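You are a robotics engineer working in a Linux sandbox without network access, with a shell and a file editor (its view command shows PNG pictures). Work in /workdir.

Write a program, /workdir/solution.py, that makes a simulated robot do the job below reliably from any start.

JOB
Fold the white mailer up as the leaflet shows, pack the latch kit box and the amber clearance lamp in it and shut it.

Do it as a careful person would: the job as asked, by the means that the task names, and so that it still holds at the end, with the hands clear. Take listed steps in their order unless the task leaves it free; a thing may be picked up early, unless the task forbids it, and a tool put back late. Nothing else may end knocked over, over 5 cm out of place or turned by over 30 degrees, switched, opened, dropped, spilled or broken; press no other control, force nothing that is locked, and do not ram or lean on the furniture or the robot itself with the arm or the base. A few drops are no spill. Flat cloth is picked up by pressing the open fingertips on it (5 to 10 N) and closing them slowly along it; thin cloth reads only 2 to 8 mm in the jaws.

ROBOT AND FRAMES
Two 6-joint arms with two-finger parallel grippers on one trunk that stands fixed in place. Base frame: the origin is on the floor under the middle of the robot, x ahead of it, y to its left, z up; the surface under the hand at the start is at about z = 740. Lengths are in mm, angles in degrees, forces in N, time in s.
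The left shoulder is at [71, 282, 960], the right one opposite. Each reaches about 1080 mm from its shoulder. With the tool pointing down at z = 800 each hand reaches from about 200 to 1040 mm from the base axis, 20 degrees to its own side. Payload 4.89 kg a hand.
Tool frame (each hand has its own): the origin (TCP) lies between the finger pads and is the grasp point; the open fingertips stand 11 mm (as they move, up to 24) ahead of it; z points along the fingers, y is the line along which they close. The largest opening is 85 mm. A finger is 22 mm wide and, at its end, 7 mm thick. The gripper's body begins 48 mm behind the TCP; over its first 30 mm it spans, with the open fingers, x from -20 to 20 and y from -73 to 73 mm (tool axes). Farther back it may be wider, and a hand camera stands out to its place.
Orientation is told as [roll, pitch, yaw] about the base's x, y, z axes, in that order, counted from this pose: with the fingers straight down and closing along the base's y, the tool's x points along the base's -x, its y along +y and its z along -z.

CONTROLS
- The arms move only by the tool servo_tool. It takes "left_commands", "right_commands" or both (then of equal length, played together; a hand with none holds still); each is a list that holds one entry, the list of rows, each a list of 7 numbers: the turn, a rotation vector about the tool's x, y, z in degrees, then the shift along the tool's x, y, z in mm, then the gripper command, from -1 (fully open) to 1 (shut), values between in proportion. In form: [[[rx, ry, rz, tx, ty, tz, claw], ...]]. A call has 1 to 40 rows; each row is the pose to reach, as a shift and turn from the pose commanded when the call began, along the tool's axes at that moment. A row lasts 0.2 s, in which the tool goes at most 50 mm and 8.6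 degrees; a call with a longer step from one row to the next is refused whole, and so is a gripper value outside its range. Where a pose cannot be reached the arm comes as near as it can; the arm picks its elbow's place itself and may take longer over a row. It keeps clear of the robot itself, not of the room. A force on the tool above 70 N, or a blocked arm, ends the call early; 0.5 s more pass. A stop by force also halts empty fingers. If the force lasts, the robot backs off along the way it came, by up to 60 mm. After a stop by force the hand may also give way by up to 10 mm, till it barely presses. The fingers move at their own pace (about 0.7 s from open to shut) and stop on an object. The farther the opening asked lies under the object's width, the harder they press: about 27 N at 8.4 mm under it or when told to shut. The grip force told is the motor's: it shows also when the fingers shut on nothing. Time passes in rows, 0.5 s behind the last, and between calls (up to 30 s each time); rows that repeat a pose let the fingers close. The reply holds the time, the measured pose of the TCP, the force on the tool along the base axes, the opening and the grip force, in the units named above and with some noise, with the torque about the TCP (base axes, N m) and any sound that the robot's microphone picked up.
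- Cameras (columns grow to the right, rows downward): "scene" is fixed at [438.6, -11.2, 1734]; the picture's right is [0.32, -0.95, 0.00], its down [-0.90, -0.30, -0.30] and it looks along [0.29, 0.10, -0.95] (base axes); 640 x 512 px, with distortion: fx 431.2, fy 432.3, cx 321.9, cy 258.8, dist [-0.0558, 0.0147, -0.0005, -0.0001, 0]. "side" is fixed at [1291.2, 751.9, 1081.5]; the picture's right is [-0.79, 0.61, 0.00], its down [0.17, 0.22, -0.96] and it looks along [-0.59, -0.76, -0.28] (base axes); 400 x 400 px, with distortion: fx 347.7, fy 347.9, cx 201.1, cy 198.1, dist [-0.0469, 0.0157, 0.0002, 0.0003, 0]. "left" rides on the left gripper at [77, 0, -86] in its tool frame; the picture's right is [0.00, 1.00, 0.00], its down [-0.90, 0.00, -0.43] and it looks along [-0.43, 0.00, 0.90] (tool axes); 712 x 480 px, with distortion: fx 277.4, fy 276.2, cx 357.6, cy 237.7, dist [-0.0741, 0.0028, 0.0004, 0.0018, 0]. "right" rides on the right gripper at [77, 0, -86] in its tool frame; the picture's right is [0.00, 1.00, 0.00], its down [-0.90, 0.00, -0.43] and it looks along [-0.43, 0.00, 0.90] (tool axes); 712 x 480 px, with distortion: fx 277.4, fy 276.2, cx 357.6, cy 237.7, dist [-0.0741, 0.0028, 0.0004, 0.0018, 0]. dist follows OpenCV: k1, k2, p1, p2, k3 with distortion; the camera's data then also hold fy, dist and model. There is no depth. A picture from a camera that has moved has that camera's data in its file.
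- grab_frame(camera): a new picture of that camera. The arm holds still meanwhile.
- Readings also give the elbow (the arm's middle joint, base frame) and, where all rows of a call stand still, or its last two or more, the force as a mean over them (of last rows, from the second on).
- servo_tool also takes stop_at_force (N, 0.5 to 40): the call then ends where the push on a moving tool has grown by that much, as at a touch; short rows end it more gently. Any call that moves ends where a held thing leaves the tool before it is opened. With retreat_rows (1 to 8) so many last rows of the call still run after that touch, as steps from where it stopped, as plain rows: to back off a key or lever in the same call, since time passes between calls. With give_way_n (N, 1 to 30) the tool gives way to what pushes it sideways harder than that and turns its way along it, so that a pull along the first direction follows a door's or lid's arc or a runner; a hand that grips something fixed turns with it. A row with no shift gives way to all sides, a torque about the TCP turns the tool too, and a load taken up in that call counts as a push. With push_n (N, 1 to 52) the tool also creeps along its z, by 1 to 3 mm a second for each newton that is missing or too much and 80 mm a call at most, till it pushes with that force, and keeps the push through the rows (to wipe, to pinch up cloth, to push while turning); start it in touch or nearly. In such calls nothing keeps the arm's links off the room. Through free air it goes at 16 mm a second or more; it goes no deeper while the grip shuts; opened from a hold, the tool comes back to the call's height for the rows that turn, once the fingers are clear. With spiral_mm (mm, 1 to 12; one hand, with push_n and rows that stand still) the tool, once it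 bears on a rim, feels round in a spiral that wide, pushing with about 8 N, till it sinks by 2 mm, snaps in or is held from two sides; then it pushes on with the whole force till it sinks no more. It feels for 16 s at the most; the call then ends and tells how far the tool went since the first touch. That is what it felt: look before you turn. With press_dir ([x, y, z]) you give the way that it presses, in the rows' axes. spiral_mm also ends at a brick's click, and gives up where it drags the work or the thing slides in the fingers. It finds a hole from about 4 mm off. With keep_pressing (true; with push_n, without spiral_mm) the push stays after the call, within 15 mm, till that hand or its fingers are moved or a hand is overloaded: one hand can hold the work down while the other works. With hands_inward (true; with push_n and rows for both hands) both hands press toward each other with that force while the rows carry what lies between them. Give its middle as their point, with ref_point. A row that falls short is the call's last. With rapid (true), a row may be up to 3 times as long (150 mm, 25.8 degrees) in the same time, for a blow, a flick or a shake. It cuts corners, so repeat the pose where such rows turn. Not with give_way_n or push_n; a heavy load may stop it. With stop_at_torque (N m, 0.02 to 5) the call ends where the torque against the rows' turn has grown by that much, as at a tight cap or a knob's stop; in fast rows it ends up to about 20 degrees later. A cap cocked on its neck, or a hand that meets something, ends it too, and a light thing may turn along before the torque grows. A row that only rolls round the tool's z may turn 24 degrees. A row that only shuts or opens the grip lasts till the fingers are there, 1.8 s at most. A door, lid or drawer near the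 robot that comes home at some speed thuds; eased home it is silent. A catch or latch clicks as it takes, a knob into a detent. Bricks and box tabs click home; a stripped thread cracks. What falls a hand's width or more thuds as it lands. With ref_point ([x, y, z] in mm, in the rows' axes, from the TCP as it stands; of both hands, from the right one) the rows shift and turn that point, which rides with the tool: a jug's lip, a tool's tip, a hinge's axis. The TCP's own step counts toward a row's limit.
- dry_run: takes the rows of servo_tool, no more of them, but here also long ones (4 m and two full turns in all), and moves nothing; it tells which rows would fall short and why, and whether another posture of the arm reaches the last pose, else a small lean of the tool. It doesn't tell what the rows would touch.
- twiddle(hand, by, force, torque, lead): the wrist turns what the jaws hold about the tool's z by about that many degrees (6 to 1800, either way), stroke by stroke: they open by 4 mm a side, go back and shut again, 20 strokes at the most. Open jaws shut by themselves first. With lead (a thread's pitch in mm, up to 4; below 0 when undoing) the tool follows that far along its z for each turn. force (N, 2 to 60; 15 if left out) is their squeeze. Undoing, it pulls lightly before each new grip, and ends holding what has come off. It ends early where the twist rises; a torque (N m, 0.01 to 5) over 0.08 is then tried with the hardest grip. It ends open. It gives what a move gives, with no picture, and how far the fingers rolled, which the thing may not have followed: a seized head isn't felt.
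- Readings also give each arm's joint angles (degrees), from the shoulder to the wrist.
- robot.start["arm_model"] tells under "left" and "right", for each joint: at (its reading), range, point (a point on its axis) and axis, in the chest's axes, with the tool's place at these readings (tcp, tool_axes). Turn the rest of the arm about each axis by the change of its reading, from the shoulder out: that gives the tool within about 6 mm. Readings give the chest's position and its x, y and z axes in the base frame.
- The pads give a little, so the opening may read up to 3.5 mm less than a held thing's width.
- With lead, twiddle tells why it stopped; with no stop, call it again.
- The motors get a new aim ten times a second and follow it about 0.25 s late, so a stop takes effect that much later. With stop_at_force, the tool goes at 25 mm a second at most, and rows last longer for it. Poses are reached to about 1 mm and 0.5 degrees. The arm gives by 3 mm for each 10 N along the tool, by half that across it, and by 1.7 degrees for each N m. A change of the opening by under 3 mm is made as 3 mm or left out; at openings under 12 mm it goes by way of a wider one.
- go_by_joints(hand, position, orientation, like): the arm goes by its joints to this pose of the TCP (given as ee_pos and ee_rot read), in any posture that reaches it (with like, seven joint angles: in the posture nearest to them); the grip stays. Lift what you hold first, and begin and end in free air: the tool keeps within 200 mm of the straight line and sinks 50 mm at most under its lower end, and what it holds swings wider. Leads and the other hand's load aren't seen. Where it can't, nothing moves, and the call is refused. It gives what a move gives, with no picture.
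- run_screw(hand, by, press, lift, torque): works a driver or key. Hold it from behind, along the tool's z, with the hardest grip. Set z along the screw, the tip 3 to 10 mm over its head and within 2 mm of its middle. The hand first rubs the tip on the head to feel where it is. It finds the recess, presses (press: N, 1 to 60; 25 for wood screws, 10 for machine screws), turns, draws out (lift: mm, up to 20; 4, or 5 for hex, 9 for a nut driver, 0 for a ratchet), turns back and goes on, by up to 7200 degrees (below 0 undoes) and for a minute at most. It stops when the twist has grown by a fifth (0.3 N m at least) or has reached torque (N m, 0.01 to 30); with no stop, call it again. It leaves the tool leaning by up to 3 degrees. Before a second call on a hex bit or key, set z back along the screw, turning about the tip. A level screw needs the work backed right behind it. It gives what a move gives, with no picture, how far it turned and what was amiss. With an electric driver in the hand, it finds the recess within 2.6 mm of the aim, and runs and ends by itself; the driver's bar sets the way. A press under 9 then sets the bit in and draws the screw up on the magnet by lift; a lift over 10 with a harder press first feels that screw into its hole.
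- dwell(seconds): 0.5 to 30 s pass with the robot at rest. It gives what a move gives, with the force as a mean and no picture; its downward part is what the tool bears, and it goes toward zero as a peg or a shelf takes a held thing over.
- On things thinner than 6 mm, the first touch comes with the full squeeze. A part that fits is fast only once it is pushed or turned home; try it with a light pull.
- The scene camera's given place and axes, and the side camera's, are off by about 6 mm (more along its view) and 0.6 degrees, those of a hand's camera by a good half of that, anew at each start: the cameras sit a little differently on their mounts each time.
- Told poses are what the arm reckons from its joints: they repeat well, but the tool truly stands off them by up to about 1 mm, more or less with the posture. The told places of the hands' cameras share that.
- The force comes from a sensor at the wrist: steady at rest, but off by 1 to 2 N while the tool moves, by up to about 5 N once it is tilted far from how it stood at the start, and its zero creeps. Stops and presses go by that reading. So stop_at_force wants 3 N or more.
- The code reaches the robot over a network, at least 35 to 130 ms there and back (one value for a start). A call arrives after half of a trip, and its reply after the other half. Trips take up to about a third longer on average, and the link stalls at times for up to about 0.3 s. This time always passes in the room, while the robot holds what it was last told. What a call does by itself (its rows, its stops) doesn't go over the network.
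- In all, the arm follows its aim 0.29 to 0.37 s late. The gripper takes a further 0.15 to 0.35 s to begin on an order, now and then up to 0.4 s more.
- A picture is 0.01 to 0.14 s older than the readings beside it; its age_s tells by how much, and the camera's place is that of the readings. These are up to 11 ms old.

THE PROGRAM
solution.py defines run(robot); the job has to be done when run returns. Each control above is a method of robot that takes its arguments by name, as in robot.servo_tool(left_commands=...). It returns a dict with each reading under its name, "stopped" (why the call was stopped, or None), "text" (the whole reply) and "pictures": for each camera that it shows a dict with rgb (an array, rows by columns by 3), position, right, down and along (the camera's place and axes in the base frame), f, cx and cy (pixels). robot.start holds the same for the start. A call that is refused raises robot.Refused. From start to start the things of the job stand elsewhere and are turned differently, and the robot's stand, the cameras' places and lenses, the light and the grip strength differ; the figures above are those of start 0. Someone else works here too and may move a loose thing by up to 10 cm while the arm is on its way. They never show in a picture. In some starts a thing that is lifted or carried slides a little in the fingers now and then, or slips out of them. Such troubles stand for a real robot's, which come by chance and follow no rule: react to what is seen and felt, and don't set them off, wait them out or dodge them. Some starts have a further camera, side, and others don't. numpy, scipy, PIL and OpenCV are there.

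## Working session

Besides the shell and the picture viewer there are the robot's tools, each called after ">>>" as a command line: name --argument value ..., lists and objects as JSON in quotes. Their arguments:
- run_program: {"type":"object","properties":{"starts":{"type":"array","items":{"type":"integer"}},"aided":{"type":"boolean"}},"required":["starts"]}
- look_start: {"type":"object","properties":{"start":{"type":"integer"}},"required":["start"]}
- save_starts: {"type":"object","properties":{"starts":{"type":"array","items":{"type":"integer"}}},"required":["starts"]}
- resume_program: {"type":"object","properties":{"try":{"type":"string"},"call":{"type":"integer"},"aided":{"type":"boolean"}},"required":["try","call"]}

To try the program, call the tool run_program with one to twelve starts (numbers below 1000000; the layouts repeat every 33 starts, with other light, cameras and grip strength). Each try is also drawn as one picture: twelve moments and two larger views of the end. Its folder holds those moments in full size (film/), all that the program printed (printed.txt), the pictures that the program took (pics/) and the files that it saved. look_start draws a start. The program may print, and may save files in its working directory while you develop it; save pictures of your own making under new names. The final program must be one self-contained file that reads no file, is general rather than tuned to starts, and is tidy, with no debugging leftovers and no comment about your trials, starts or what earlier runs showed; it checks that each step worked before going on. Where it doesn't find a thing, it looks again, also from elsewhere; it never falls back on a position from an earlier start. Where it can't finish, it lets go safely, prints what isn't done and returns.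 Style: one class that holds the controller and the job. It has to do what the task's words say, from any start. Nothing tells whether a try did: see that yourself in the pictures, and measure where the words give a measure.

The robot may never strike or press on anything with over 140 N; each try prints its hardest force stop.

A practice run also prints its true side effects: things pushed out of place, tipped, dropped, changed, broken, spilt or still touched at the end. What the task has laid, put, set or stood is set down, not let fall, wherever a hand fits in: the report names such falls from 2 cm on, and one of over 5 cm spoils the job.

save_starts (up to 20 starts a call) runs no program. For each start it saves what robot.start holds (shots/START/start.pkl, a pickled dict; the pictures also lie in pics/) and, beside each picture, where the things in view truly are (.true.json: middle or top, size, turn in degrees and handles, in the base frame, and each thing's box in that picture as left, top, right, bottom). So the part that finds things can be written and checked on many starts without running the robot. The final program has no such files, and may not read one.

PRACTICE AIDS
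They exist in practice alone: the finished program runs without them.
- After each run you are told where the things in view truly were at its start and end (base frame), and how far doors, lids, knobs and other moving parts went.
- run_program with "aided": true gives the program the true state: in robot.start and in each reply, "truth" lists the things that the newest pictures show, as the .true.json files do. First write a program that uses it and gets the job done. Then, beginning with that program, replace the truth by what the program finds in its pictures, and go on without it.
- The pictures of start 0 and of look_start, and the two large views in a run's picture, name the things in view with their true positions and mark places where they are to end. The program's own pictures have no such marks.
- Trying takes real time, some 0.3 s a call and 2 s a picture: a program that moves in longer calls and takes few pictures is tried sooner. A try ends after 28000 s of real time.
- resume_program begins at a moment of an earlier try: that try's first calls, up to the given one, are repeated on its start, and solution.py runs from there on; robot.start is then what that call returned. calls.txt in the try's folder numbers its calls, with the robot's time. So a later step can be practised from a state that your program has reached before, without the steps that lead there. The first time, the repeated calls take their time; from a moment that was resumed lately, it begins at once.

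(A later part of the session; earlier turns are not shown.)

>>> run_program --starts '[9,10,11,12,13,14,15,17]' --aided true

```text
start 9: the program ran to its end; ended at 1255 s after 658 calls; force stops 1, the hardest at 70 N; side effects: none; picture: runs/061_start9/film.png
truly, at the start (base frame, mm): white mailer middle [738.0, 49.0, 741.0], turned -154.0 degrees; latch kit box middle [977.0, 331.0, 749.0], turned -115.0 degrees; white mailer inside top [740.0, 46.0, 743.0], turned -154.0 degrees; amber clearance lamp middle [537.0, -142.0, 749.0], turned -135.0 degrees; brown bullet plug middle [656.0, -372.0, 746.0], turned 45.0 degrees; brown bullet plug middle [634.0, -395.0, 746.0], turned 45.0 degrees; white mailer front wall middle [700.0, 126.0, 741.0], turned to 0.0 degrees (shut 90.0, open 0.0); white mailer left front ear middle [802.0, 175.0, 741.0], turned to -0.0 degrees (shut 90.0, open 0.0); green bullet plug middle [617.0, -411.0, 746.0], turned 45.0 degrees; white mailer right lid wing middle [719.0, -149.0, 741.0], turned to 0.0 degrees (shut 90.0, open 0.0); green bullet plug middle [595.0, -434.0, 746.0], turned 45.0 degrees; white mailer right front ear middle [599.0, 74.0, 741.0], turned to -0.0 degrees (shut 90.0, open 0.0); white mailer right back ear middle [673.0, -76.0, 741.0], turned to 0.0 degrees (shut 90.0, open 0.0); brown test lead middle [734.0, -473.0, 742.0]; white mailer left outer wall middle [850.0, 105.0, 741.0], turned to -0.0 degrees (shut 90.0, open 0.0); white mailer tuck flap middle [848.0, -174.0, 741.0], turned to -0.0 degrees (shut 90.0, open 0.0)
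truly, at the end (base frame, mm): white mailer middle [681.0, 3.0, 741.0], turned -102.0 degrees; latch kit box middle [977.0, 331.0, 749.0], turned -115.0 degrees; white mailer inside top [685.0, 2.0, 743.0], turned -102.0 degrees; amber clearance lamp middle [407.0, -112.0, 749.0], turned -138.0 degrees; green bullet plug middle [595.0, -434.0, 746.0], turned 45.0 degrees; green bullet plug middle [617.0, -411.0, 746.0], turned 45.0 degrees; brown bullet plug middle [634.0, -395.0, 746.0], turned 45.0 degrees; brown bullet plug middle [656.0, -372.0, 746.0], turned 45.0 degrees; white mailer right inner wall middle [650.0, -145.0, 791.0], turned to 2.3 degrees (shut 90.0, open 0.0); green test lead middle [696.0, -512.0, 742.0]; white mailer right wall top middle [649.0, -149.0, 757.0], turned to 83.6 degrees (shut 90.0, open 0.0); brown test lead middle [734.0, -473.0, 742.0]
truly, parts that move: white mailer front wall turns from 90 (shut) to 0 (open) degrees: 0 at the start, 0 to 150.3 on the way, 90 at the end; white mailer left front ear turns from 90 (shut) to 0 (open) degrees: -0 at the start, -34.7 to 145.4 on the way, 89.5 at the end; white mailer right lid wing turns from 90 (shut) to 0 (open) degrees: 0 at the start, -0.2 to 1.5 on the way, 0.6 at the end; white mailer right front ear turns from 90 (shut) to 0 (open) degrees: -0 at the start, -34.7 to 143.7 on the way, 74 at the end; white mailer right back ear turns from 90 (shut) to 0 (open) degrees: 0 at the start, -47.9 to 147 on the way, 87 at the end; white mailer left outer wall turns from 90 (shut) to 0 (open) degrees: -0 at the start, -0.1 to 90.4 on the way, 89.6 at the end; white mailer tuck flap turns from 90 (shut) to 0 (open) degrees: -0 at the start, -0 to -0 on the way, -0 at the end; white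 mailer right inner wall turns from 90 (shut) to 0 (open) degrees: 0 at the start, -32.8 to 85.5 on the way, 2.3 at the end
  FAILED break_front_wall ()
  FAILED roll_side (1,)
Trouble: stopped in row 8 (left hand): the force on the tool passed its limit at 70 N (the readings are from a
  FAILED roll_side (1,)
  FAILED roll_side (1,)
  FAILED roll_side (1,)
Not done: lock the right wall, pack the latch kit box, pack the amber clearance lamp, fold the right wing, fol

start 10: the program ran to its end; ended at 1389 s after 763 calls; force stops 0; side effects: none; picture: runs/061_start10/film.png
truly, at the start (base frame, mm): white mailer middle [760.0, 108.0, 741.0], turned -175.0 degrees; latch kit box middle [1018.0, 298.0, 749.0], turned -148.0 degrees; white mailer inside top [760.0, 104.0, 743.0], turned -175.0 degrees; amber clearance lamp middle [487.0, -140.0, 749.0], turned -141.0 degrees; white mailer right lid wing middle [671.0, -70.0, 741.0], turned to 0.0 degrees (shut 90.0, open 0.0); white mailer right back ear middle [655.0, 14.0, 741.0], turned to 0.0 degrees (shut 90.0, open 0.0); white mailer right inner wall middle [567.0, 90.0, 741.0], turned to 0.0 degrees (shut 90.0, open 0.0); white mailer right wall top middle [601.0, 94.0, 741.0], turned to 0.0 degrees (shut 90.0, open 0.0); white mailer right outer wall middle [636.0, 97.0, 741.0], turned to -0.0 degrees (shut 90.0, open 0.0); white mailer lid middle [776.0, -60.0, 741.0], turned to -0.0 degrees (shut 90.0, open 0.0); white mailer tuck flap middle [783.0, -140.0, 741.0], turned to -0.0 degrees (shut 90.0, open 0.0); white mailer front wall middle [752.0, 193.0, 741.0], turned to 0.0 degrees (shut 90.0, open 0.0); white mailer back wall middle [768.0, 23.0, 741.0], turned to -0.0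 degrees (shut 90.0, open 0.0); white mailer right front ear middle [639.0, 182.0, 741.0], turned to -0.0 degrees (shut 90.0, open 0.0); brown bullet plug middle [656.0, -372.0, 746.0], turned 45.0 degrees; white mailer left front ear middle [866.0, 203.0, 741.0], turned to -0.0 degrees (shut 90.0, open 0.0)
truly, at the end (base frame, mm): white mailer middle [633.0, -35.0, 741.0], turned -106.0 degrees; latch kit box middle [647.0, 2.0, 752.0], turned 165.0 degrees; white mailer inside top [637.0, -36.0, 743.0], turned -106.0 degrees; amber clearance lamp middle [630.0, -58.0, 752.0], turned 165.0 degrees; green bullet plug middle [595.0, -434.0, 746.0], turned 45.0 degrees; green bullet plug middle [617.0, -411.0, 746.0], turned 45.0 degrees; brown bullet plug middle [634.0, -395.0, 746.0], turned 45.0 degrees; brown bullet plug middle [656.0, -372.0, 746.0], turned 45.0 degrees; white mailer right wall top middle [609.0, -121.0, 804.0], turned to 94.1 degrees (shut 90.0, open 0.0); white mailer right front ear middle [579.0, -113.0, 772.0], turned to 89.5 degrees (shut 90.0, open 0.0); white mailer right outer wall middle [608.0, -125.0, 773.0], turned to 89.6 degrees (shut 90.0, open 0.0); white mailer right inner wall middle [610.0, -118.0, 773.0], turned to 86.3 degrees (shut 90.0, open 0.0); white mailer right lid wing middle [613.0, -112.0, 779.0], turned to 93.9 degrees (shut 90.0, open 0.0); white mailer right back ear middle [637.0, -129.0, 771.0], turned to 89.5 degrees (shut 90.0, open 0.0); green test lead middle [696.0, -512.0, 742.0]; brown test lead middle [734.0, -473.0, 742.0]
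truly, parts that move: white mailer right lid wing turns from 90 (shut) to 0 (open) degrees: 0 at the start, -0.1 to 159.4 on the way, 93.9 at the end; white mailer right back ear turns from 90 (shut) to 0 (open) degrees: 0 at the start, -50.6 to 148.1 on the way, 89.5 at the end; white mailer right inner wall turns from 90 (shut) to 0 (open) degrees: 0 at the start, -140 to 115.9 on the way, 86.3 at the end; white mailer right wall top turns from 90 (shut) to 0 (open) degrees: 0 at the start, 0 to 168.1 on the way, 94.1 at the end; white mailer right outer wall turns from 90 (shut) to 0 (open) degrees: -0 at the start, -0 to 90.8 on the way, 89.6 at the end; white mailer lid turns from 90 (shut) to 0 (open) degrees: -0 at the start, -25.3 to 91.5 on the way, 91.4 at the end; white mailer tuck flap turns from 90 (shut) to 0 (open) degrees: -0 at the start, -0 to 117.9 on the way, 88.1 at the end; white mailer front wall turns from 90 (shut) to 0 (open) degrees: 0 at the start, 0 to 150.7 on the way, 89.4 at the end
  FAILED roll_side (1,)
  FAILED roll_side (1,)
Trouble: something is in the way of the left hand
  FAILED pack ('latch kit box',)
The mailer is folded, packed and shut.

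start 11: the program ran to its end; ended at 1448 s after 631 calls; force stops 1, the hardest at 72 N; side effects: none; picture: runs/061_start11/film.png
truly, at the start (base frame, mm): white mailer middle [743.0, 230.0, 741.0], turned -121.0 degrees; latch kit box middle [1018.0, 354.0, 749.0], turned -152.0 degrees; white mailer inside top [746.0, 228.0, 743.0], turned -121.0 degrees; amber clearance lamp middle [510.0, -43.0, 749.0], turned -125.0 degrees; white mailer right inner wall middle [643.0, 63.0, 741.0], turned to 0.0 degrees (shut 90.0, open 0.0); white mailer right wall top middle [661.0, 92.0, 741.0], turned to 0.0 degrees (shut 90.0, open 0.0); brown bullet plug middle [656.0, -301.0, 746.0], turned 45.0 degrees; brown bullet plug middle [634.0, -324.0, 746.0], turned 45.0 degrees; white mailer right outer wall middle [678.0, 122.0, 741.0], turned to -0.0 degrees (shut 90.0, open 0.0); green bullet plug middle [617.0, -340.0, 746.0], turned 45.0 degrees; green bullet plug middle [595.0, -363.0, 746.0], turned 45.0 degrees; white mailer right back ear middle [756.0, 89.0, 741.0], turned to 0.0 degrees (shut 90.0, open 0.0); white mailer right front ear middle [612.0, 175.0, 741.0], turned to -0.0 degrees (shut 90.0, open 0.0); white mailer front wall middle [669.0, 273.0, 741.0], turned to 0.0 degrees (shut 90.0, open 0.0); white mailer left front ear middle [729.0, 370.0, 741.0], turned to -0.0 degrees (shut 90.0, open 0.0); white mailer right lid wing middle [834.0, 52.0, 741.0], turned to 0.0 degrees (shut 90.0, open 0.0)
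truly, at the end (base frame, mm): white mailer middle [631.0, 2.0, 741.0], turned -105.0 degrees; latch kit box middle [1018.0, 354.0, 749.0], turned -152.0 degrees; white mailer inside top [634.0, 1.0, 743.0], turned -105.0 degrees; amber clearance lamp middle [386.0, -93.0, 749.0], turned -134.0 degrees; green bullet plug middle [595.0, -363.0, 746.0], turned 45.0 degrees; green bullet plug middle [617.0, -340.0, 746.0], turned 45.0 degrees; brown bullet plug middle [634.0, -324.0, 746.0], turned 45.0 degrees; brown bullet plug middle [656.0, -301.0, 746.0], turned 45.0 degrees; white mailer right wall top middle [597.0, -124.0, 793.0], turned to 89.6 degrees (shut 90.0, open 0.0); white mailer right inner wall middle [604.0, -99.0, 815.0], turned to -1.7 degrees (shut 90.0, open 0.0); white mailer right lid wing middle [663.0, -116.0, 857.0], turned to 0.5 degrees (shut 90.0, open 0.0); green test lead middle [696.0, -441.0, 742.0]; white mailer right outer wall middle [601.0, -107.0, 766.0], turned to 51.1 degrees (shut 90.0, open 0.0); white mailer right front ear middle [578.0, -79.0, 772.0], turned to 86.4 degrees (shut 90.0, open 0.0); brown test lead middle [734.0, -402.0, 742.0]; white mailer right back ear middle [637.0, -94.0, 772.0], turned to 87.7 degrees (shut 90.0, open 0.0)
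truly, parts that move: white mailer right inner wall turns from 90 (shut) to 0 (open) degrees: 0 at the start, -42.5 to 84 on the way, -1.7 at the end; white mailer right wall top turns from 90 (shut) to 0 (open) degrees: 0 at the start, 0 to 151.3 on the way, 89.6 at the end; white mailer right outer wall turns from 90 (shut) to 0 (open) degrees: -0 at the start, -0 to 90.4 on the way, 51.1 at the end; white mailer right back ear turns from 90 (shut) to 0 (open) degrees: 0 at the start, -41.3 to 147.8 on the way, 87.7 at the end; white mailer right front ear turns from 90 (shut) to 0 (open) degrees: -0 at the start, -35.2 to 144.9 on the way, 86.4 at the end; white mailer front wall turns from 90 (shut) to 0 (open) degrees: 0 at the start, 0 to 150.3 on the way, 89.7 at the end; white mailer left front ear turns from 90 (shut) to 0 (open) degrees: -0 at the start, -35.2 to 145.8 on the way, 89.5 at the end; white mailer right lid wing turns from 90 (shut) to 0 (open) degrees: 0 at the start, 0 to 1.5 on the way, 0.5 at the end
  FAILED roll_side (1,)
Trouble: stopped in row 5 (right hand): the force on the tool passed its limit at 72 N (the readings are from 
  FAILED roll_side (1,)
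  FAILED roll_side (1,)
  FAILED roll_side (1,)
Not done: lock the right wall, pack the latch kit box, pack the amber clearance lamp, fold the right wing, fol

start 12: the program ran to its end; ended at 1308 s after 615 calls; force stops 1, the hardest at 70 N; side effects: none; picture: runs/061_start12/film.png
truly, at the start (base frame, mm): white mailer middle [772.0, 226.0, 741.0], turned -150.0 degrees; latch kit box middle [985.0, 411.0, 749.0], turned -145.0 degrees; white mailer inside top [774.0, 223.0, 743.0], turned -150.0 degrees; amber clearance lamp middle [537.0, -71.0, 749.0], turned -135.0 degrees; white mailer right lid wing middle [768.0, 26.0, 741.0], turned to 0.0 degrees (shut 90.0, open 0.0); white mailer front wall middle [729.0, 299.0, 741.0], turned to 0.0 degrees (shut 90.0, open 0.0); brown bullet plug middle [656.0, -301.0, 746.0], turned 45.0 degrees; white mailer right back ear middle [717.0, 96.0, 741.0], turned to 0.0 degrees (shut 90.0, open 0.0); white mailer right inner wall middle [605.0, 128.0, 741.0], turned to 0.0 degrees (shut 90.0, open 0.0); white mailer left front ear middle [828.0, 356.0, 741.0], turned to -0.0 degrees (shut 90.0, open 0.0); brown bullet plug middle [634.0, -324.0, 746.0], turned 45.0 degrees; white mailer right wall top middle [634.0, 145.0, 741.0], turned to 0.0 degrees (shut 90.0, open 0.0); green bullet plug middle [617.0, -340.0, 746.0], turned 45.0 degrees; white mailer right front ear middle [632.0, 241.0, 741.0], turned to -0.0 degrees (shut 90.0, open 0.0); white mailer right outer wall middle [665.0, 163.0, 741.0], turned to -0.0 degrees (shut 90.0, open 0.0); green bullet plug middle [595.0, -363.0, 746.0], turned 45.0 degrees
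truly, at the end (base frame, mm): white mailer middle [642.0, 39.0, 741.0], turned -104.0 degrees; latch kit box middle [985.0, 411.0, 749.0], turned -145.0 degrees; white mailer inside top [646.0, 38.0, 743.0], turned -104.0 degrees; amber clearance lamp middle [389.0, -85.0, 749.0], turned -134.0 degrees; green bullet plug middle [595.0, -363.0, 746.0], turned 45.0 degrees; green bullet plug middle [617.0, -340.0, 746.0], turned 45.0 degrees; brown bullet plug middle [634.0, -324.0, 746.0], turned 45.0 degrees; brown bullet plug middle [656.0, -301.0, 746.0], turned 45.0 degrees; green test lead middle [696.0, -441.0, 742.0]; white mailer right inner wall middle [613.0, -84.0, 804.0], turned to 5.3 degrees (shut 90.0, open 0.0); white mailer right wall top middle [608.0, -103.0, 776.0], turned to 90.7 degrees (shut 90.0, open 0.0); brown test lead middle [734.0, -402.0, 742.0]; white mailer right lid wing middle [677.0, -77.0, 857.0], turned to 0.5 degrees (shut 90.0, open 0.0)
truly, parts that move: white mailer right lid wing turns from 90 (shut) to 0 (open) degrees: 0 at the start, 0 to 1.5 on the way, 0.5 at the end; white mailer front wall turns from 90 (shut) to 0 (open) degrees: 0 at the start, 0 to 149.7 on the way, 90.4 at the end; white mailer right back ear turns from 90 (shut) to 0 (open) degrees: 0 at the start, -49.2 to 148.2 on the way, 88 at the end; white mailer right inner wall turns from 90 (shut) to 0 (open) degrees: 0 at the start, -31.2 to 81.7 on the way, 5.3 at the end; white mailer left front ear turns from 90 (shut) to 0 (open) degrees: -0 at the start, -32.4 to 146.5 on the way, 89.5 at the end; white mailer right wall top turns from 90 (shut) to 0 (open) degrees: 0 at the start, 0 to 147.2 on the way, 90.7 at the end; white mailer right front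 ear turns from 90 (shut) to 0 (open) degrees: -0 at the start, -32.4 to 145.9 on the way, 86.3 at the end; white mailer right outer wall turns from 90 (shut) to 0 (open) degrees: -0 at the start, -0 to 90.9 on the way, 19.8 at the end
  FAILED roll_side (1,)
  FAILED roll_side (1,)
  FAILED roll_side (1,)
Trouble: stopped in row 6 (right hand): the force on the tool passed its limit at 70 N (the readings are from 
  FAILED roll_side (1,)
Not done: lock the right wall, pack the latch kit box, pack the amber clearance lamp, fold the right wing, fol

start 13: the program ran to its end; ended at 1143 s after 583 calls; force stops 0; side effects: none; picture: runs/061_start13/film.png
truly, at the start (base frame, mm): white mailer middle [732.0, 116.0, 741.0], turned -142.0 degrees; latch kit box middle [948.0, 314.0, 749.0], turned -164.0 degrees; white mailer inside top [734.0, 113.0, 743.0], turned -142.0 degrees; amber clearance lamp middle [497.0, -133.0, 749.0], turned -115.0 degrees; white mailer right back ear middle [694.0, -20.0, 741.0], turned to 0.0 degrees (shut 90.0, open 0.0); white mailer right lid wing middle [753.0, -82.0, 741.0], turned to 0.0 degrees (shut 90.0, open 0.0); white mailer right inner wall middle [578.0, -3.0, 741.0], turned to 0.0 degrees (shut 90.0, open 0.0); white mailer right wall top middle [606.0, 18.0, 741.0], turned to 0.0 degrees (shut 90.0, open 0.0); white mailer right outer wall middle [633.0, 39.0, 741.0], turned to -0.0 degrees (shut 90.0, open 0.0); white mailer lid middle [836.0, -18.0, 741.0], turned to -0.0 degrees (shut 90.0, open 0.0); white mailer back wall middle [784.0, 48.0, 741.0], turned to -0.0 degrees (shut 90.0, open 0.0); white mailer right front ear middle [590.0, 113.0, 741.0], turned to -0.0 degrees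 (shut 90.0, open 0.0); white mailer tuck flap middle [885.0, -81.0, 741.0], turned to -0.0 degrees (shut 90.0, open 0.0); brown bullet plug middle [656.0, -372.0, 746.0], turned 45.0 degrees; brown bullet plug middle [634.0, -395.0, 746.0], turned 45.0 degrees; green bullet plug middle [617.0, -411.0, 746.0], turned 45.0 degrees
truly, at the end (base frame, mm): white mailer middle [662.0, 1.0, 741.0], turned -104.0 degrees; latch kit box middle [948.0, 314.0, 749.0], turned -164.0 degrees; white mailer inside top [665.0, 1.0, 743.0], turned -104.0 degrees; amber clearance lamp middle [415.0, -109.0, 749.0], turned -139.0 degrees; green bullet plug middle [595.0, -434.0, 746.0], turned 45.0 degrees; green bullet plug middle [617.0, -411.0, 746.0], turned 45.0 degrees; brown bullet plug middle [634.0, -395.0, 746.0], turned 45.0 degrees; brown bullet plug middle [656.0, -372.0, 746.0], turned 45.0 degrees; white mailer right inner wall middle [616.0, -187.0, 742.0], turned to -0.1 degrees (shut 90.0, open 0.0); white mailer right wall top middle [624.0, -154.0, 742.0], turned to 0.7 degrees (shut 90.0, open 0.0); green test lead middle [696.0, -512.0, 742.0]; white mailer right lid wing middle [700.0, -116.0, 856.0], turned to 0.6 degrees (shut 90.0, open 0.0); white mailer right front ear middle [609.0, -81.0, 772.0], turned to 83.2 degrees (shut 90.0, open 0.0); brown test lead middle [734.0, -473.0, 742.0]; white mailer right outer wall middle [632.0, -120.0, 742.0], turned to 0.1 degrees (shut 90.0, open 0.0)
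truly, parts that move: white mailer right back ear turns from 90 (shut) to 0 (open) degrees: 0 at the start, -47.7 to 147.8 on the way, 86.7 at the end; white mailer right lid wing turns from 90 (shut) to 0 (open) degrees: 0 at the start, -0.1 to 1.5 on the way, 0.6 at the end; white mailer right inner wall turns from 90 (shut) to 0 (open) degrees: 0 at the start, -0.1 to 0 on the way, -0.1 at the end; white mailer right wall top turns from 90 (shut) to 0 (open) degrees: 0 at the start, 0 to 0.7 on the way, 0.7 at the end; white mailer right outer wall turns from 90 (shut) to 0 (open) degrees: -0 at the start, -0.1 to 2.5 on the way, 0.1 at the end; white mailer lid turns from 90 (shut) to 0 (open) degrees: -0 at the start, -23.5 to 0.3 on the way, -7.4 at the end; white mailer back wall turns from 90 (shut) to 0 (open) degrees: -0 at the start, -0 to 153.5 on the way, 88.2 at the end; white mailer right front ear turns from 90 (shut) to 0 (open) degrees: -0 at the start, -30.8 to 144.2 on the way, 83.2 at the end
  FAILED roll_side (-1,)
  FAILED roll_side (-1,)
  FAILED roll_side (-1,)
  FAILED roll_side (-1,)
Not done: lock the left wall, bend the right wall, lock the right wall, pack the latch kit box, pack the amber

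start 14: the program ran to its end; ended at 1195 s after 630 calls; force stops 0; side effects: none; picture: runs/061_start14/film.png
truly, at the start (base frame, mm): white mailer middle [686.0, 39.0, 741.0], turned -169.0 degrees; latch kit box middle [1010.0, 292.0, 749.0], turned -147.0 degrees; white mailer inside top [686.0, 35.0, 743.0], turned -169.0 degrees; amber clearance lamp middle [524.0, -128.0, 749.0], turned -134.0 degrees; white mailer right lid wing middle [613.0, -147.0, 741.0], turned to 0.0 degrees (shut 90.0, open 0.0); white mailer tuck flap middle [731.0, -207.0, 741.0], turned to -0.0 degrees (shut 90.0, open 0.0); white mailer lid middle [717.0, -128.0, 741.0], turned to -0.0 degrees (shut 90.0, open 0.0); white mailer right back ear middle [589.0, -65.0, 741.0], turned to 0.0 degrees (shut 90.0, open 0.0); brown bullet plug middle [656.0, -372.0, 746.0], turned 45.0 degrees; brown bullet plug middle [634.0, -395.0, 746.0], turned 45.0 degrees; green bullet plug middle [617.0, -411.0, 746.0], turned 45.0 degrees; white mailer back wall middle [701.0, -45.0, 741.0], turned to -0.0 degrees (shut 90.0, open 0.0); green bullet plug middle [595.0, -433.0, 746.0], turned 45.0 degrees; white mailer right outer wall middle [563.0, 16.0, 741.0], turned to -0.0 degrees (shut 90.0, open 0.0); white mailer right wall top middle [528.0, 9.0, 741.0], turned to 0.0 degrees (shut 90.0, open 0.0); white mailer right inner wall middle [495.0, 3.0, 741.0], turned to 0.0 degrees (shut 90.0, open 0.0)
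truly, at the end (base frame, mm): white mailer middle [647.0, -9.0, 741.0], turned -106.0 degrees; latch kit box middle [661.0, 24.0, 752.0], turned 166.0 degrees; white mailer inside top [651.0, -10.0, 743.0], turned -106.0 degrees; amber clearance lamp middle [643.0, -34.0, 752.0], turned 164.0 degrees; green bullet plug middle [595.0, -433.0, 746.0], turned 45.0 degrees; green bullet plug middle [617.0, -411.0, 746.0], turned 45.0 degrees; brown bullet plug middle [634.0, -395.0, 746.0], turned 45.0 degrees; brown bullet plug middle [656.0, -372.0, 746.0], turned 45.0 degrees; white mailer right wall top middle [623.0, -96.0, 804.0], turned to 93.0 degrees (shut 90.0, open 0.0); green test lead middle [696.0, -512.0, 742.0]; white mailer right front ear middle [593.0, -88.0, 772.0], turned to 89.5 degrees (shut 90.0, open 0.0); white mailer right outer wall middle [622.0, -99.0, 773.0], turned to 89.6 degrees (shut 90.0, open 0.0); white mailer right inner wall middle [624.0, -92.0, 773.0], turned to 86.3 degrees (shut 90.0, open 0.0); white mailer right lid wing middle [627.0, -87.0, 779.0], turned to 94.7 degrees (shut 90.0, open 0.0); brown test lead middle [735.0, -473.0, 742.0]
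truly, parts that move: white mailer right lid wing turns from 90 (shut) to 0 (open) degrees: 0 at the start, 0 to 160.5 on the way, 94.7 at the end; white mailer tuck flap turns from 90 (shut) to 0 (open) degrees: -0 at the start, -0 to 119.3 on the way, 88.1 at the end; white mailer lid turns from 90 (shut) to 0 (open) degrees: -0 at the start, -27.3 to 91.5 on the way, 91.4 at the end; white mailer right back ear turns from 90 (shut) to 0 (open) degrees: 0 at the start, -55.8 to 147.8 on the way, 89.5 at the end; white mailer back wall turns from 90 (shut) to 0 (open) degrees: -0 at the start, -0.1 to 155.7 on the way, 91 at the end; white mailer right outer wall turns from 90 (shut) to 0 (open) degrees: -0 at the start, -0 to 90.5 on the way, 89.6 at the end; white mailer right wall top turns from 90 (shut) to 0 (open) degrees: 0 at the start, 0 to 98.3 on the way, 93 at the end; white mailer right inner wall turns from 90 (shut) to 0 (open) degrees: 0 at the start, 0 to 111.5 on the way, 86.3 at the end
Trouble: stopped in row 1 (right hand): the held thing left the tool; the commanded pose is now the measured o
  FAILED pack ('amber clearance lamp',)
The mailer is folded, packed and shut.

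start 15: the program ran to its end; ended at 1060 s after 584 calls; force stops 0; side effects: none; picture: runs/061_start15/film.png
truly, at the start (base frame, mm): white mailer middle [687.0, 87.0, 741.0], turned -149.0 degrees; latch kit box middle [980.0, 306.0, 749.0], turned -155.0 degrees; white mailer inside top [689.0, 83.0, 743.0], turned -149.0 degrees; amber clearance lamp middle [518.0, -124.0, 749.0], turned -149.0 degrees; white mailer right lid wing middle [685.0, -113.0, 741.0], turned to 0.0 degrees (shut 90.0, open 0.0); brown bullet plug middle [656.0, -372.0, 746.0], turned 45.0 degrees; white mailer right back ear middle [633.0, -44.0, 741.0], turned to 0.0 degrees (shut 90.0, open 0.0); brown bullet plug middle [634.0, -395.0, 746.0], turned 45.0 degrees; green bullet plug middle [617.0, -411.0, 746.0], turned 45.0 degrees; white mailer tuck flap middle [817.0, -126.0, 741.0], turned to -0.0 degrees (shut 90.0, open 0.0); white mailer lid middle [775.0, -58.0, 741.0], turned to -0.0 degrees (shut 90.0, open 0.0); white mailer right inner wall middle [521.0, -14.0, 741.0], turned to 0.0 degrees (shut 90.0, open 0.0); green bullet plug middle [595.0, -434.0, 746.0], turned 45.0 degrees; white mailer right wall top middle [550.0, 4.0, 741.0], turned to 0.0 degrees (shut 90.0, open 0.0); white mailer right outer wall middle [580.0, 22.0, 741.0], turned to -0.0 degrees (shut 90.0, open 0.0); white mailer back wall middle [731.0, 14.0, 741.0], turned to -0.0 degrees (shut 90.0, open 0.0)
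truly, at the end (base frame, mm): white mailer middle [655.0, -5.0, 741.0], turned -105.0 degrees; latch kit box middle [668.0, 34.0, 752.0], turned 163.0 degrees; white mailer inside top [659.0, -6.0, 743.0], turned -105.0 degrees; amber clearance lamp middle [653.0, -30.0, 752.0], turned 164.0 degrees; green bullet plug middle [595.0, -434.0, 746.0], turned 45.0 degrees; green bullet plug middle [617.0, -411.0, 746.0], turned 45.0 degrees; brown bullet plug middle [634.0, -395.0, 746.0], turned 45.0 degrees; brown bullet plug middle [656.0, -372.0, 746.0], turned 45.0 degrees; green test lead middle [696.0, -512.0, 742.0]; white mailer right wall top middle [631.0, -93.0, 804.0], turned to 93.2 degrees (shut 90.0, open 0.0); white mailer right front ear middle [602.0, -85.0, 772.0], turned to 89.5 degrees (shut 90.0, open 0.0); white mailer right outer wall middle [631.0, -96.0, 773.0], turned to 89.6 degrees (shut 90.0, open 0.0); brown test lead middle [734.0, -473.0, 742.0]; white mailer right inner wall middle [632.0, -89.0, 773.0], turned to 86.2 degrees (shut 90.0, open 0.0)
truly, parts that move: white mailer right lid wing turns from 90 (shut) to 0 (open) degrees: 0 at the start, -0.2 to 159 on the way, 93.7 at the end; white mailer right back ear turns from 90 (shut) to 0 (open) degrees: 0 at the start, -45.5 to 147.1 on the way, 89.5 at the end; white mailer tuck flap turns from 90 (shut) to 0 (open) degrees: -0 at the start, -0 to 119.4 on the way, 88.1 at the end; white mailer lid turns from 90 (shut) to 0 (open) degrees: -0 at the start, -22.1 to 91.5 on the way, 91.4 at the end; white mailer right inner wall turns from 90 (shut) to 0 (open) degrees: 0 at the start, 0 to 107.1 on the way, 86.2 at the end; white mailer right wall top turns from 90 (shut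) to 0 (open) degrees: 0 at the start, 0 to 98.9 on the way, 93.2 at the end; white mailer right outer wall turns from 90 (shut) to 0 (open) degrees: -0 at the start, -0 to 90.4 on the way, 89.6 at the end; white mailer back wall turns from 90 (shut) to 0 (open) degrees: -0 at the start, -0 to 152.8 on the way, 91 at the end
Trouble: something is in the way of the right hand
  FAILED clear_lamp ()
The mailer is folded, packed and shut.

start 17: the program ran to its end; ended at 1072 s after 586 calls; force stops 0; side effects: none; picture: runs/061_start17/film.png
truly, at the start (base frame, mm): white mailer middle [779.0, 101.0, 741.0], turned -128.0 degrees; latch kit box middle [996.0, 307.0, 749.0], turned -130.0 degrees; white mailer inside top [782.0, 99.0, 743.0], turned -128.0 degrees; amber clearance lamp middle [526.0, -97.0, 749.0], turned -139.0 degrees; white mailer right inner wall middle [660.0, -52.0, 741.0], turned to 0.0 degrees (shut 90.0, open 0.0); white mailer right wall top middle [681.0, -25.0, 741.0], turned to 0.0 degrees (shut 90.0, open 0.0); white mailer right outer wall middle [702.0, 2.0, 741.0], turned to -0.0 degrees (shut 90.0, open 0.0); white mailer right front ear middle [643.0, 63.0, 741.0], turned to -0.0 degrees (shut 90.0, open 0.0); white mailer right back ear middle [776.0, -40.0, 741.0], turned to 0.0 degrees (shut 90.0, open 0.0); brown bullet plug middle [656.0, -372.0, 746.0], turned 45.0 degrees; brown bullet plug middle [634.0, -395.0, 746.0], turned 45.0 degrees; green bullet plug middle [617.0, -411.0, 746.0], turned 45.0 degrees; green bullet plug middle [595.0, -434.0, 746.0], turned 45.0 degrees; white mailer right lid wing middle [849.0, -86.0, 741.0], turned to 0.0 degrees (shut 90.0, open 0.0); white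 mailer front wall middle [712.0, 153.0, 741.0], turned to 0.0 degrees (shut 90.0, open 0.0); white mailer left front ear middle [782.0, 242.0, 741.0], turned to -0.0 degrees (shut 90.0, open 0.0)
truly, at the end (base frame, mm): white mailer middle [680.0, 19.0, 741.0], turned -107.0 degrees; latch kit box middle [697.0, 58.0, 752.0], turned 164.0 degrees; white mailer inside top [684.0, 18.0, 743.0], turned -107.0 degrees; amber clearance lamp middle [676.0, -5.0, 752.0], turned 163.0 degrees; green bullet plug middle [595.0, -434.0, 746.0], turned 45.0 degrees; green bullet plug middle [617.0, -411.0, 746.0], turned 45.0 degrees; brown bullet plug middle [634.0, -395.0, 746.0], turned 45.0 degrees; brown bullet plug middle [656.0, -372.0, 746.0], turned 45.0 degrees; green test lead middle [696.0, -512.0, 742.0]; brown test lead middle [734.0, -473.0, 742.0]
truly, parts that move: white mailer right inner wall turns from 90 (shut) to 0 (open) degrees: 0 at the start, 0 to 109.3 on the way, 86.1 at the end; white mailer right wall top turns from 90 (shut) to 0 (open) degrees: 0 at the start, 0 to 98.7 on the way, 93.2 at the end; white mailer right outer wall turns from 90 (shut) to 0 (open) degrees: -0 at the start, -0 to 90.6 on the way, 89.6 at the end; white mailer right front ear turns from 90 (shut) to 0 (open) degrees: -0 at the start, -37.7 to 145.8 on the way, 89.5 at the end; white mailer right back ear turns from 90 (shut) to 0 (open) degrees: 0 at the start, -57.4 to 148 on the way, 89.5 at the end; white mailer right lid wing turns from 90 (shut) to 0 (open) degrees: 0 at the start, 0 to 159.7 on the way, 94.2 at the end; white mailer front wall turns from 90 (shut) to 0 (open) degrees: 0 at the start, 0 to 151 on the way, 89.4 at the end; white mailer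 left front ear turns from 90 (shut) to 0 (open) degrees: -0 at the start, -37.7 to 146.9 on the way, 89.5 at the end
The mailer is folded, packed and shut.
```

```bash
cd /workdir && for n in 11 12 13; do echo "--- $n"; grep -v "left the tool" runs/061_start$n/dev.txt | sed -n '/bend the left wall/,$p' | awk '{print} /FAILED/{exit}' | cut -c1-170 | tail -22; done
```

```text
--- 11
   arc l [-15.2 -14.8   3.7] F[-1.5 -4.5 26.4] g0.0 r [194.8  -0.3  54. ] F[3.1 2.  0.3] g0.0 
   scan right inner wall: 22.5 lead 42 true None RFear=86/82
== lock the right wall #330 t=619
   held l [-94.2 -12.9  63.3] F[-1.3 -4.  23.1] g53.1 
   under l [-94.6 -13.1  63.3] F[-1.5 -3.4 22.7] g53.1 r [206.3 -20.7   8.2] F[-0.3  0.1 -0.3] g0.0 
   over l [-94.8 -13.2  63.2] F[-1.9 -3.2 23.4] g53.6 r [120.3 -20.2 113.4] F[ 0.1  0.7 -0.5] g0.0 
   outer l [-95.2 -12.8  63. ] F[-3.  -2.6 23.2] g53.6 r [ 98.7 -19.7  56.1] F[ 0.4  0.3 -1.1] g0.0 
   top l [-95.8 -12.6  63. ] F[-5.2 -2.3 22.5] g53.6 r [ 77.2 -19.9  70.2] F[ 1.1 -0.1  3.2] g0.0 
   open l [-95.7 -12.6  63. ] F[-5.1 -2.2 22.6] g53.6 r [ 76.8 -20.3  71.5] F[0.4 0.8 1.2] g62.1 
   down l [-95.7 -12.4  63. ] F[-3.6 -1.2 23.6] g53.6 r [ 82.  -19.9  26.3] F[-0.4  1.4  1.7] g26.9 
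   shut l [-94.9 -12.5  63.1] F[-0.9 -1.2 23.2] g53.6 r [ 88.2 -20.2  32. ] F[-4.5  1.  -1.7] g17.9 
   home l [-93.5 -12.5  62.8] F[ 1.4 -0.8 23. ] g53.1 r [ 84.1 -19.7  64.9] F[ 0.8 -3.2 34.7] g0.0 
   down l [-94.1 -12.7  62.6] F[-0.6 -1.4 22.1] g53.6 r [ 80.4 -16.9  32.1] F[-2.6  6.9 12. ] g84.5 
   shut l [-93.9 -12.9  62.6] F[-0.3 -1.3 21.7] g53.6 r [ 88.1 -18.5  37.1] F[-2.8  1.7 10.7] g82.4 
   home l [-94.9 -13.   62.6] F[-0.7  0.  21. ] g53.1 r [ 85.9 -20.1  63.8] F[ 6.6 -4.9 39.6] g10.4 
   down l [-95.1 -12.6  62.5] F[-0.3 -0.7 21.8] g53.1 r [ 79.1 -17.4  31.4] F[-4.6  4.1 11.1] g84.0 
   shut l [-94.8 -12.7  62.4] F[ 0.5 -1.  21.9] g53.1 r [ 87.1 -18.4  36.1] F[-2.2  3.   9.6] g81.9 
   home l [-94.7 -12.8  62.1] F[-1.6  0.1 19.9] g53.1 r [ 85.7 -20.4  63.9] F[ 9.2 -6.4 40. ] g9.6 
   fit [629.5   4. ] -105.1 moved [ 2.2  1.3 -0.4] n 374/2 sd 0.38 ERR [-0.3  0.7] -0.1
   scan right outer wall: 49.7 lead -57 true None RIwall=44/87 RWtop=54/93
   scan right outer wall: 49.7 lead -85 true None RIwall=44/87 RWtop=54/93
  FAILED roll_side (1,)
--- 12
   edge l [-14.4 -15.6   3. ] F[-2.5 -4.4 27.2] g0.0 r [229.8  -0.2  -0.1] F[8.3 1.2 0.2] g0.0 
   arc l [-14.5 -15.5   3. ] F[-2.4 -4.2 27. ] g0.0 r [194.   -0.   54.3] F[1.9 0.5 1.2] g0.0 
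   scan right inner wall: 25.0 lead 48 true None RFear=86/82
== lock the right wall #331 t=650
   held l [-94.8 -13.7  62.2] F[-2.8 -3.6 23.9] g53.3 
   under l [-95.1 -13.6  62.3] F[-2.6 -3.3 23.9] g52.7 r [206.2 -19.8   7. ] F[-0.   0.8  0.4] g0.0 
   over l [-95.2 -13.5  62.2] F[-2.5 -2.6 23.5] g52.7 r [120.3 -20.  112.3] F[ 0.2  0.3 -0.3] g0.0 
   outer l [-96.1 -13.1  62.3] F[-5.  -1.6 23.1] g52.4 r [ 98.4 -19.8  55.4] F[-0.2  0.8 -0.8] g0.0 
   top l [-96.9 -12.7  62.4] F[-7.1 -0.4 22.8] g52.4 r [ 77.1 -19.6  70.6] F[0.7 1.2 4.5] g0.0 
   open l [-96.8 -12.6  62.4] F[-6.7 -0.3 22.8] g52.4 r [ 76.8 -19.9  71.3] F[ 0.1 -0.4  1.2] g62.9 
   down l [-97.  -12.7  62.3] F[-7.7 -0.5 22.7] g52.4 r [ 86.6 -17.4  27.8] F[12.5  4.2  7.5] g65.1 
   shut l [-96.7 -12.8  62.3] F[-7.2 -0.9 22.4] g52.4 r [ 91.8 -19.   33.1] F[5.4 2.2 4.8] g53.9 
   home l [-96.3 -12.7  62.1] F[-5.9 -0.9 23. ] g52.4 r [ 84.6 -19.9  66. ] F[ 1.4 -3.1 36.9] g0.0 
   down l [-96.2 -12.2  62. ] F[-5.3 -1.5 24. ] g52.7 r [ 83.2 -19.2  27.7] F[1.3 1.5 6. ] g53.3 
   shut l [-95.5 -12.4  61.9] F[-4.  -1.4 23.8] g52.7 r [ 90.2 -20.2  31.6] F[1.3 1.6 2.5] g51.1 
   home l [-95.4 -12.7  61.8] F[-2.1  1.2 22.4] g52.7 r [ 85.1 -19.6  59.2] F[ 2.2 -3.6 34.3] g0.0 
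   down l [-95.5 -12.5  61.7] F[-1.9  0.  23.9] g52.4 r [ 82.  -20.1  26.5] F[-2.   0.2  3.1] g27.9 
   shut l [-95.5 -12.5  61.7] F[-1.8  0.3 23.7] g52.4 r [ 90.3 -20.2  31.7] F[-0.3  1.5  0.4] g2.8 
   home l [-95.2 -12.5  61.7] F[-1.6  0.1 22.8] g52.4 r [ 85.3 -18.3  52.9] F[ 0.6  1.7 25.8] g0.0 
   scan right outer wall: 9.9 lead -94 true None RIwall=44/87 RWtop=53/93
   scan right outer wall: 9.9 lead -147 true None RIwall=44/87 RWtop=53/93
  FAILED roll_side (1,)
--- 13
== bend the left wall #247 t=467
   edge -1.2 -0.1 0.0
   edge l [-230.2   -0.3    0.1] F[-8.4  0.8  0.3] g0.0 r [ 88.8 -18.8   2.2] F[ 1.  -1.1 27. ] g73.2 
   arc l [-195.8   -0.4   56.1] F[-4.1  0.9  4.2] g0.0 r [ 88.9 -18.8   2.2] F[ 0.9 -1.  27. ] g73.2 
   scan left inner wall: 22.5 lead 57 true 22.6 LFear=88/83
== lock the left wall #265 t=492
   under l [-205.9  -20.     7.4] F[-0.6 -0.1  0. ] g0.0 r [ 88.8 -18.6   2.5] F[ 0.6 -1.2 28. ] g72.4 
   over l [-120.   -20.1  112.4] F[-1.   0.   0.4] g0.0 r [ 88.8 -18.6   2.5] F[ 0.9 -1.2 27.8] g72.4 
   outer l [-98.7 -20.2  55.9] F[-1.8  1.   0.2] g0.0 r [ 88.7 -18.5   2.5] F[ 0.8 -1.  28.1] g72.4 
   top l [-76.7 -20.1  70.6] F[-0.4 -0.9  4.2] g0.0 r [ 91.  -17.9   2.2] F[ 3.4  0.1 28.3] g72.4 
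   open l [-76.6 -20.2  70.9] F[ 0.2 -0.5  1. ] g62.0 r [ 91.  -17.9   2.1] F[ 3.2  0.3 28.4] g72.4 
   down l [-82.3 -20.4  27. ] F[1.6 1.  1.6] g27.2 r [ 91.  -17.9   2.1] F[ 3.4 -0.  28.5] g72.4 
   shut l [-89.2 -20.1  30.9] F[ 0.1  1.9 -3.1] g9.2 r [ 90.  -17.8   1.9] F[ 2.1  0.  28.6] g72.8 
   home l [-84.2 -19.4  66.5] F[ 1.3 -4.5 36.4] g0.0 r [ 90.2 -17.8   1.9] F[ 2.1  1.9 26.9] g72.4 
   down l [-82.  -20.3  25.9] F[0.4 1.1 0.7] g27.6 r [ 90.  -17.8   1.8] F[ 2.2  0.4 28.2] g72.8 
   shut l [-89.3 -20.3  30.8] F[-0.3  1.7 -3.1] g9.2 r [ 89.8 -17.8   1.8] F[ 1.8  0.3 28.4] g72.8 
   home l [-84.7 -19.2  66.7] F[ 2.3 -3.  34.3] g0.0 r [ 90.1 -17.8   1.9] F[ 1.8  2.4 26.7] g72.4 
   down l [-81.9 -20.5  26.4] F[-0.5  1.5  0.8] g27.6 r [ 89.9 -17.8   1.8] F[ 1.8  0.9 27.8] g72.8 
   shut l [-89.6 -20.6  31. ] F[ 0.   1.9 -2.9] g9.2 r [ 89.7 -17.9   1.9] F[ 1.6  0.4 28.2] g72.8 
   home l [-84.3 -19.9  66.6] F[ 1.5 -6.6 34.8] g0.0 r [ 90.  -18.    1.9] F[ 1.8  2.1 26.2] g72.4 
   scan left outer wall: 92.0 lead 16 true None LIwall=109/87 LWtop=69/93
  FAILED roll_side (-1,)
```

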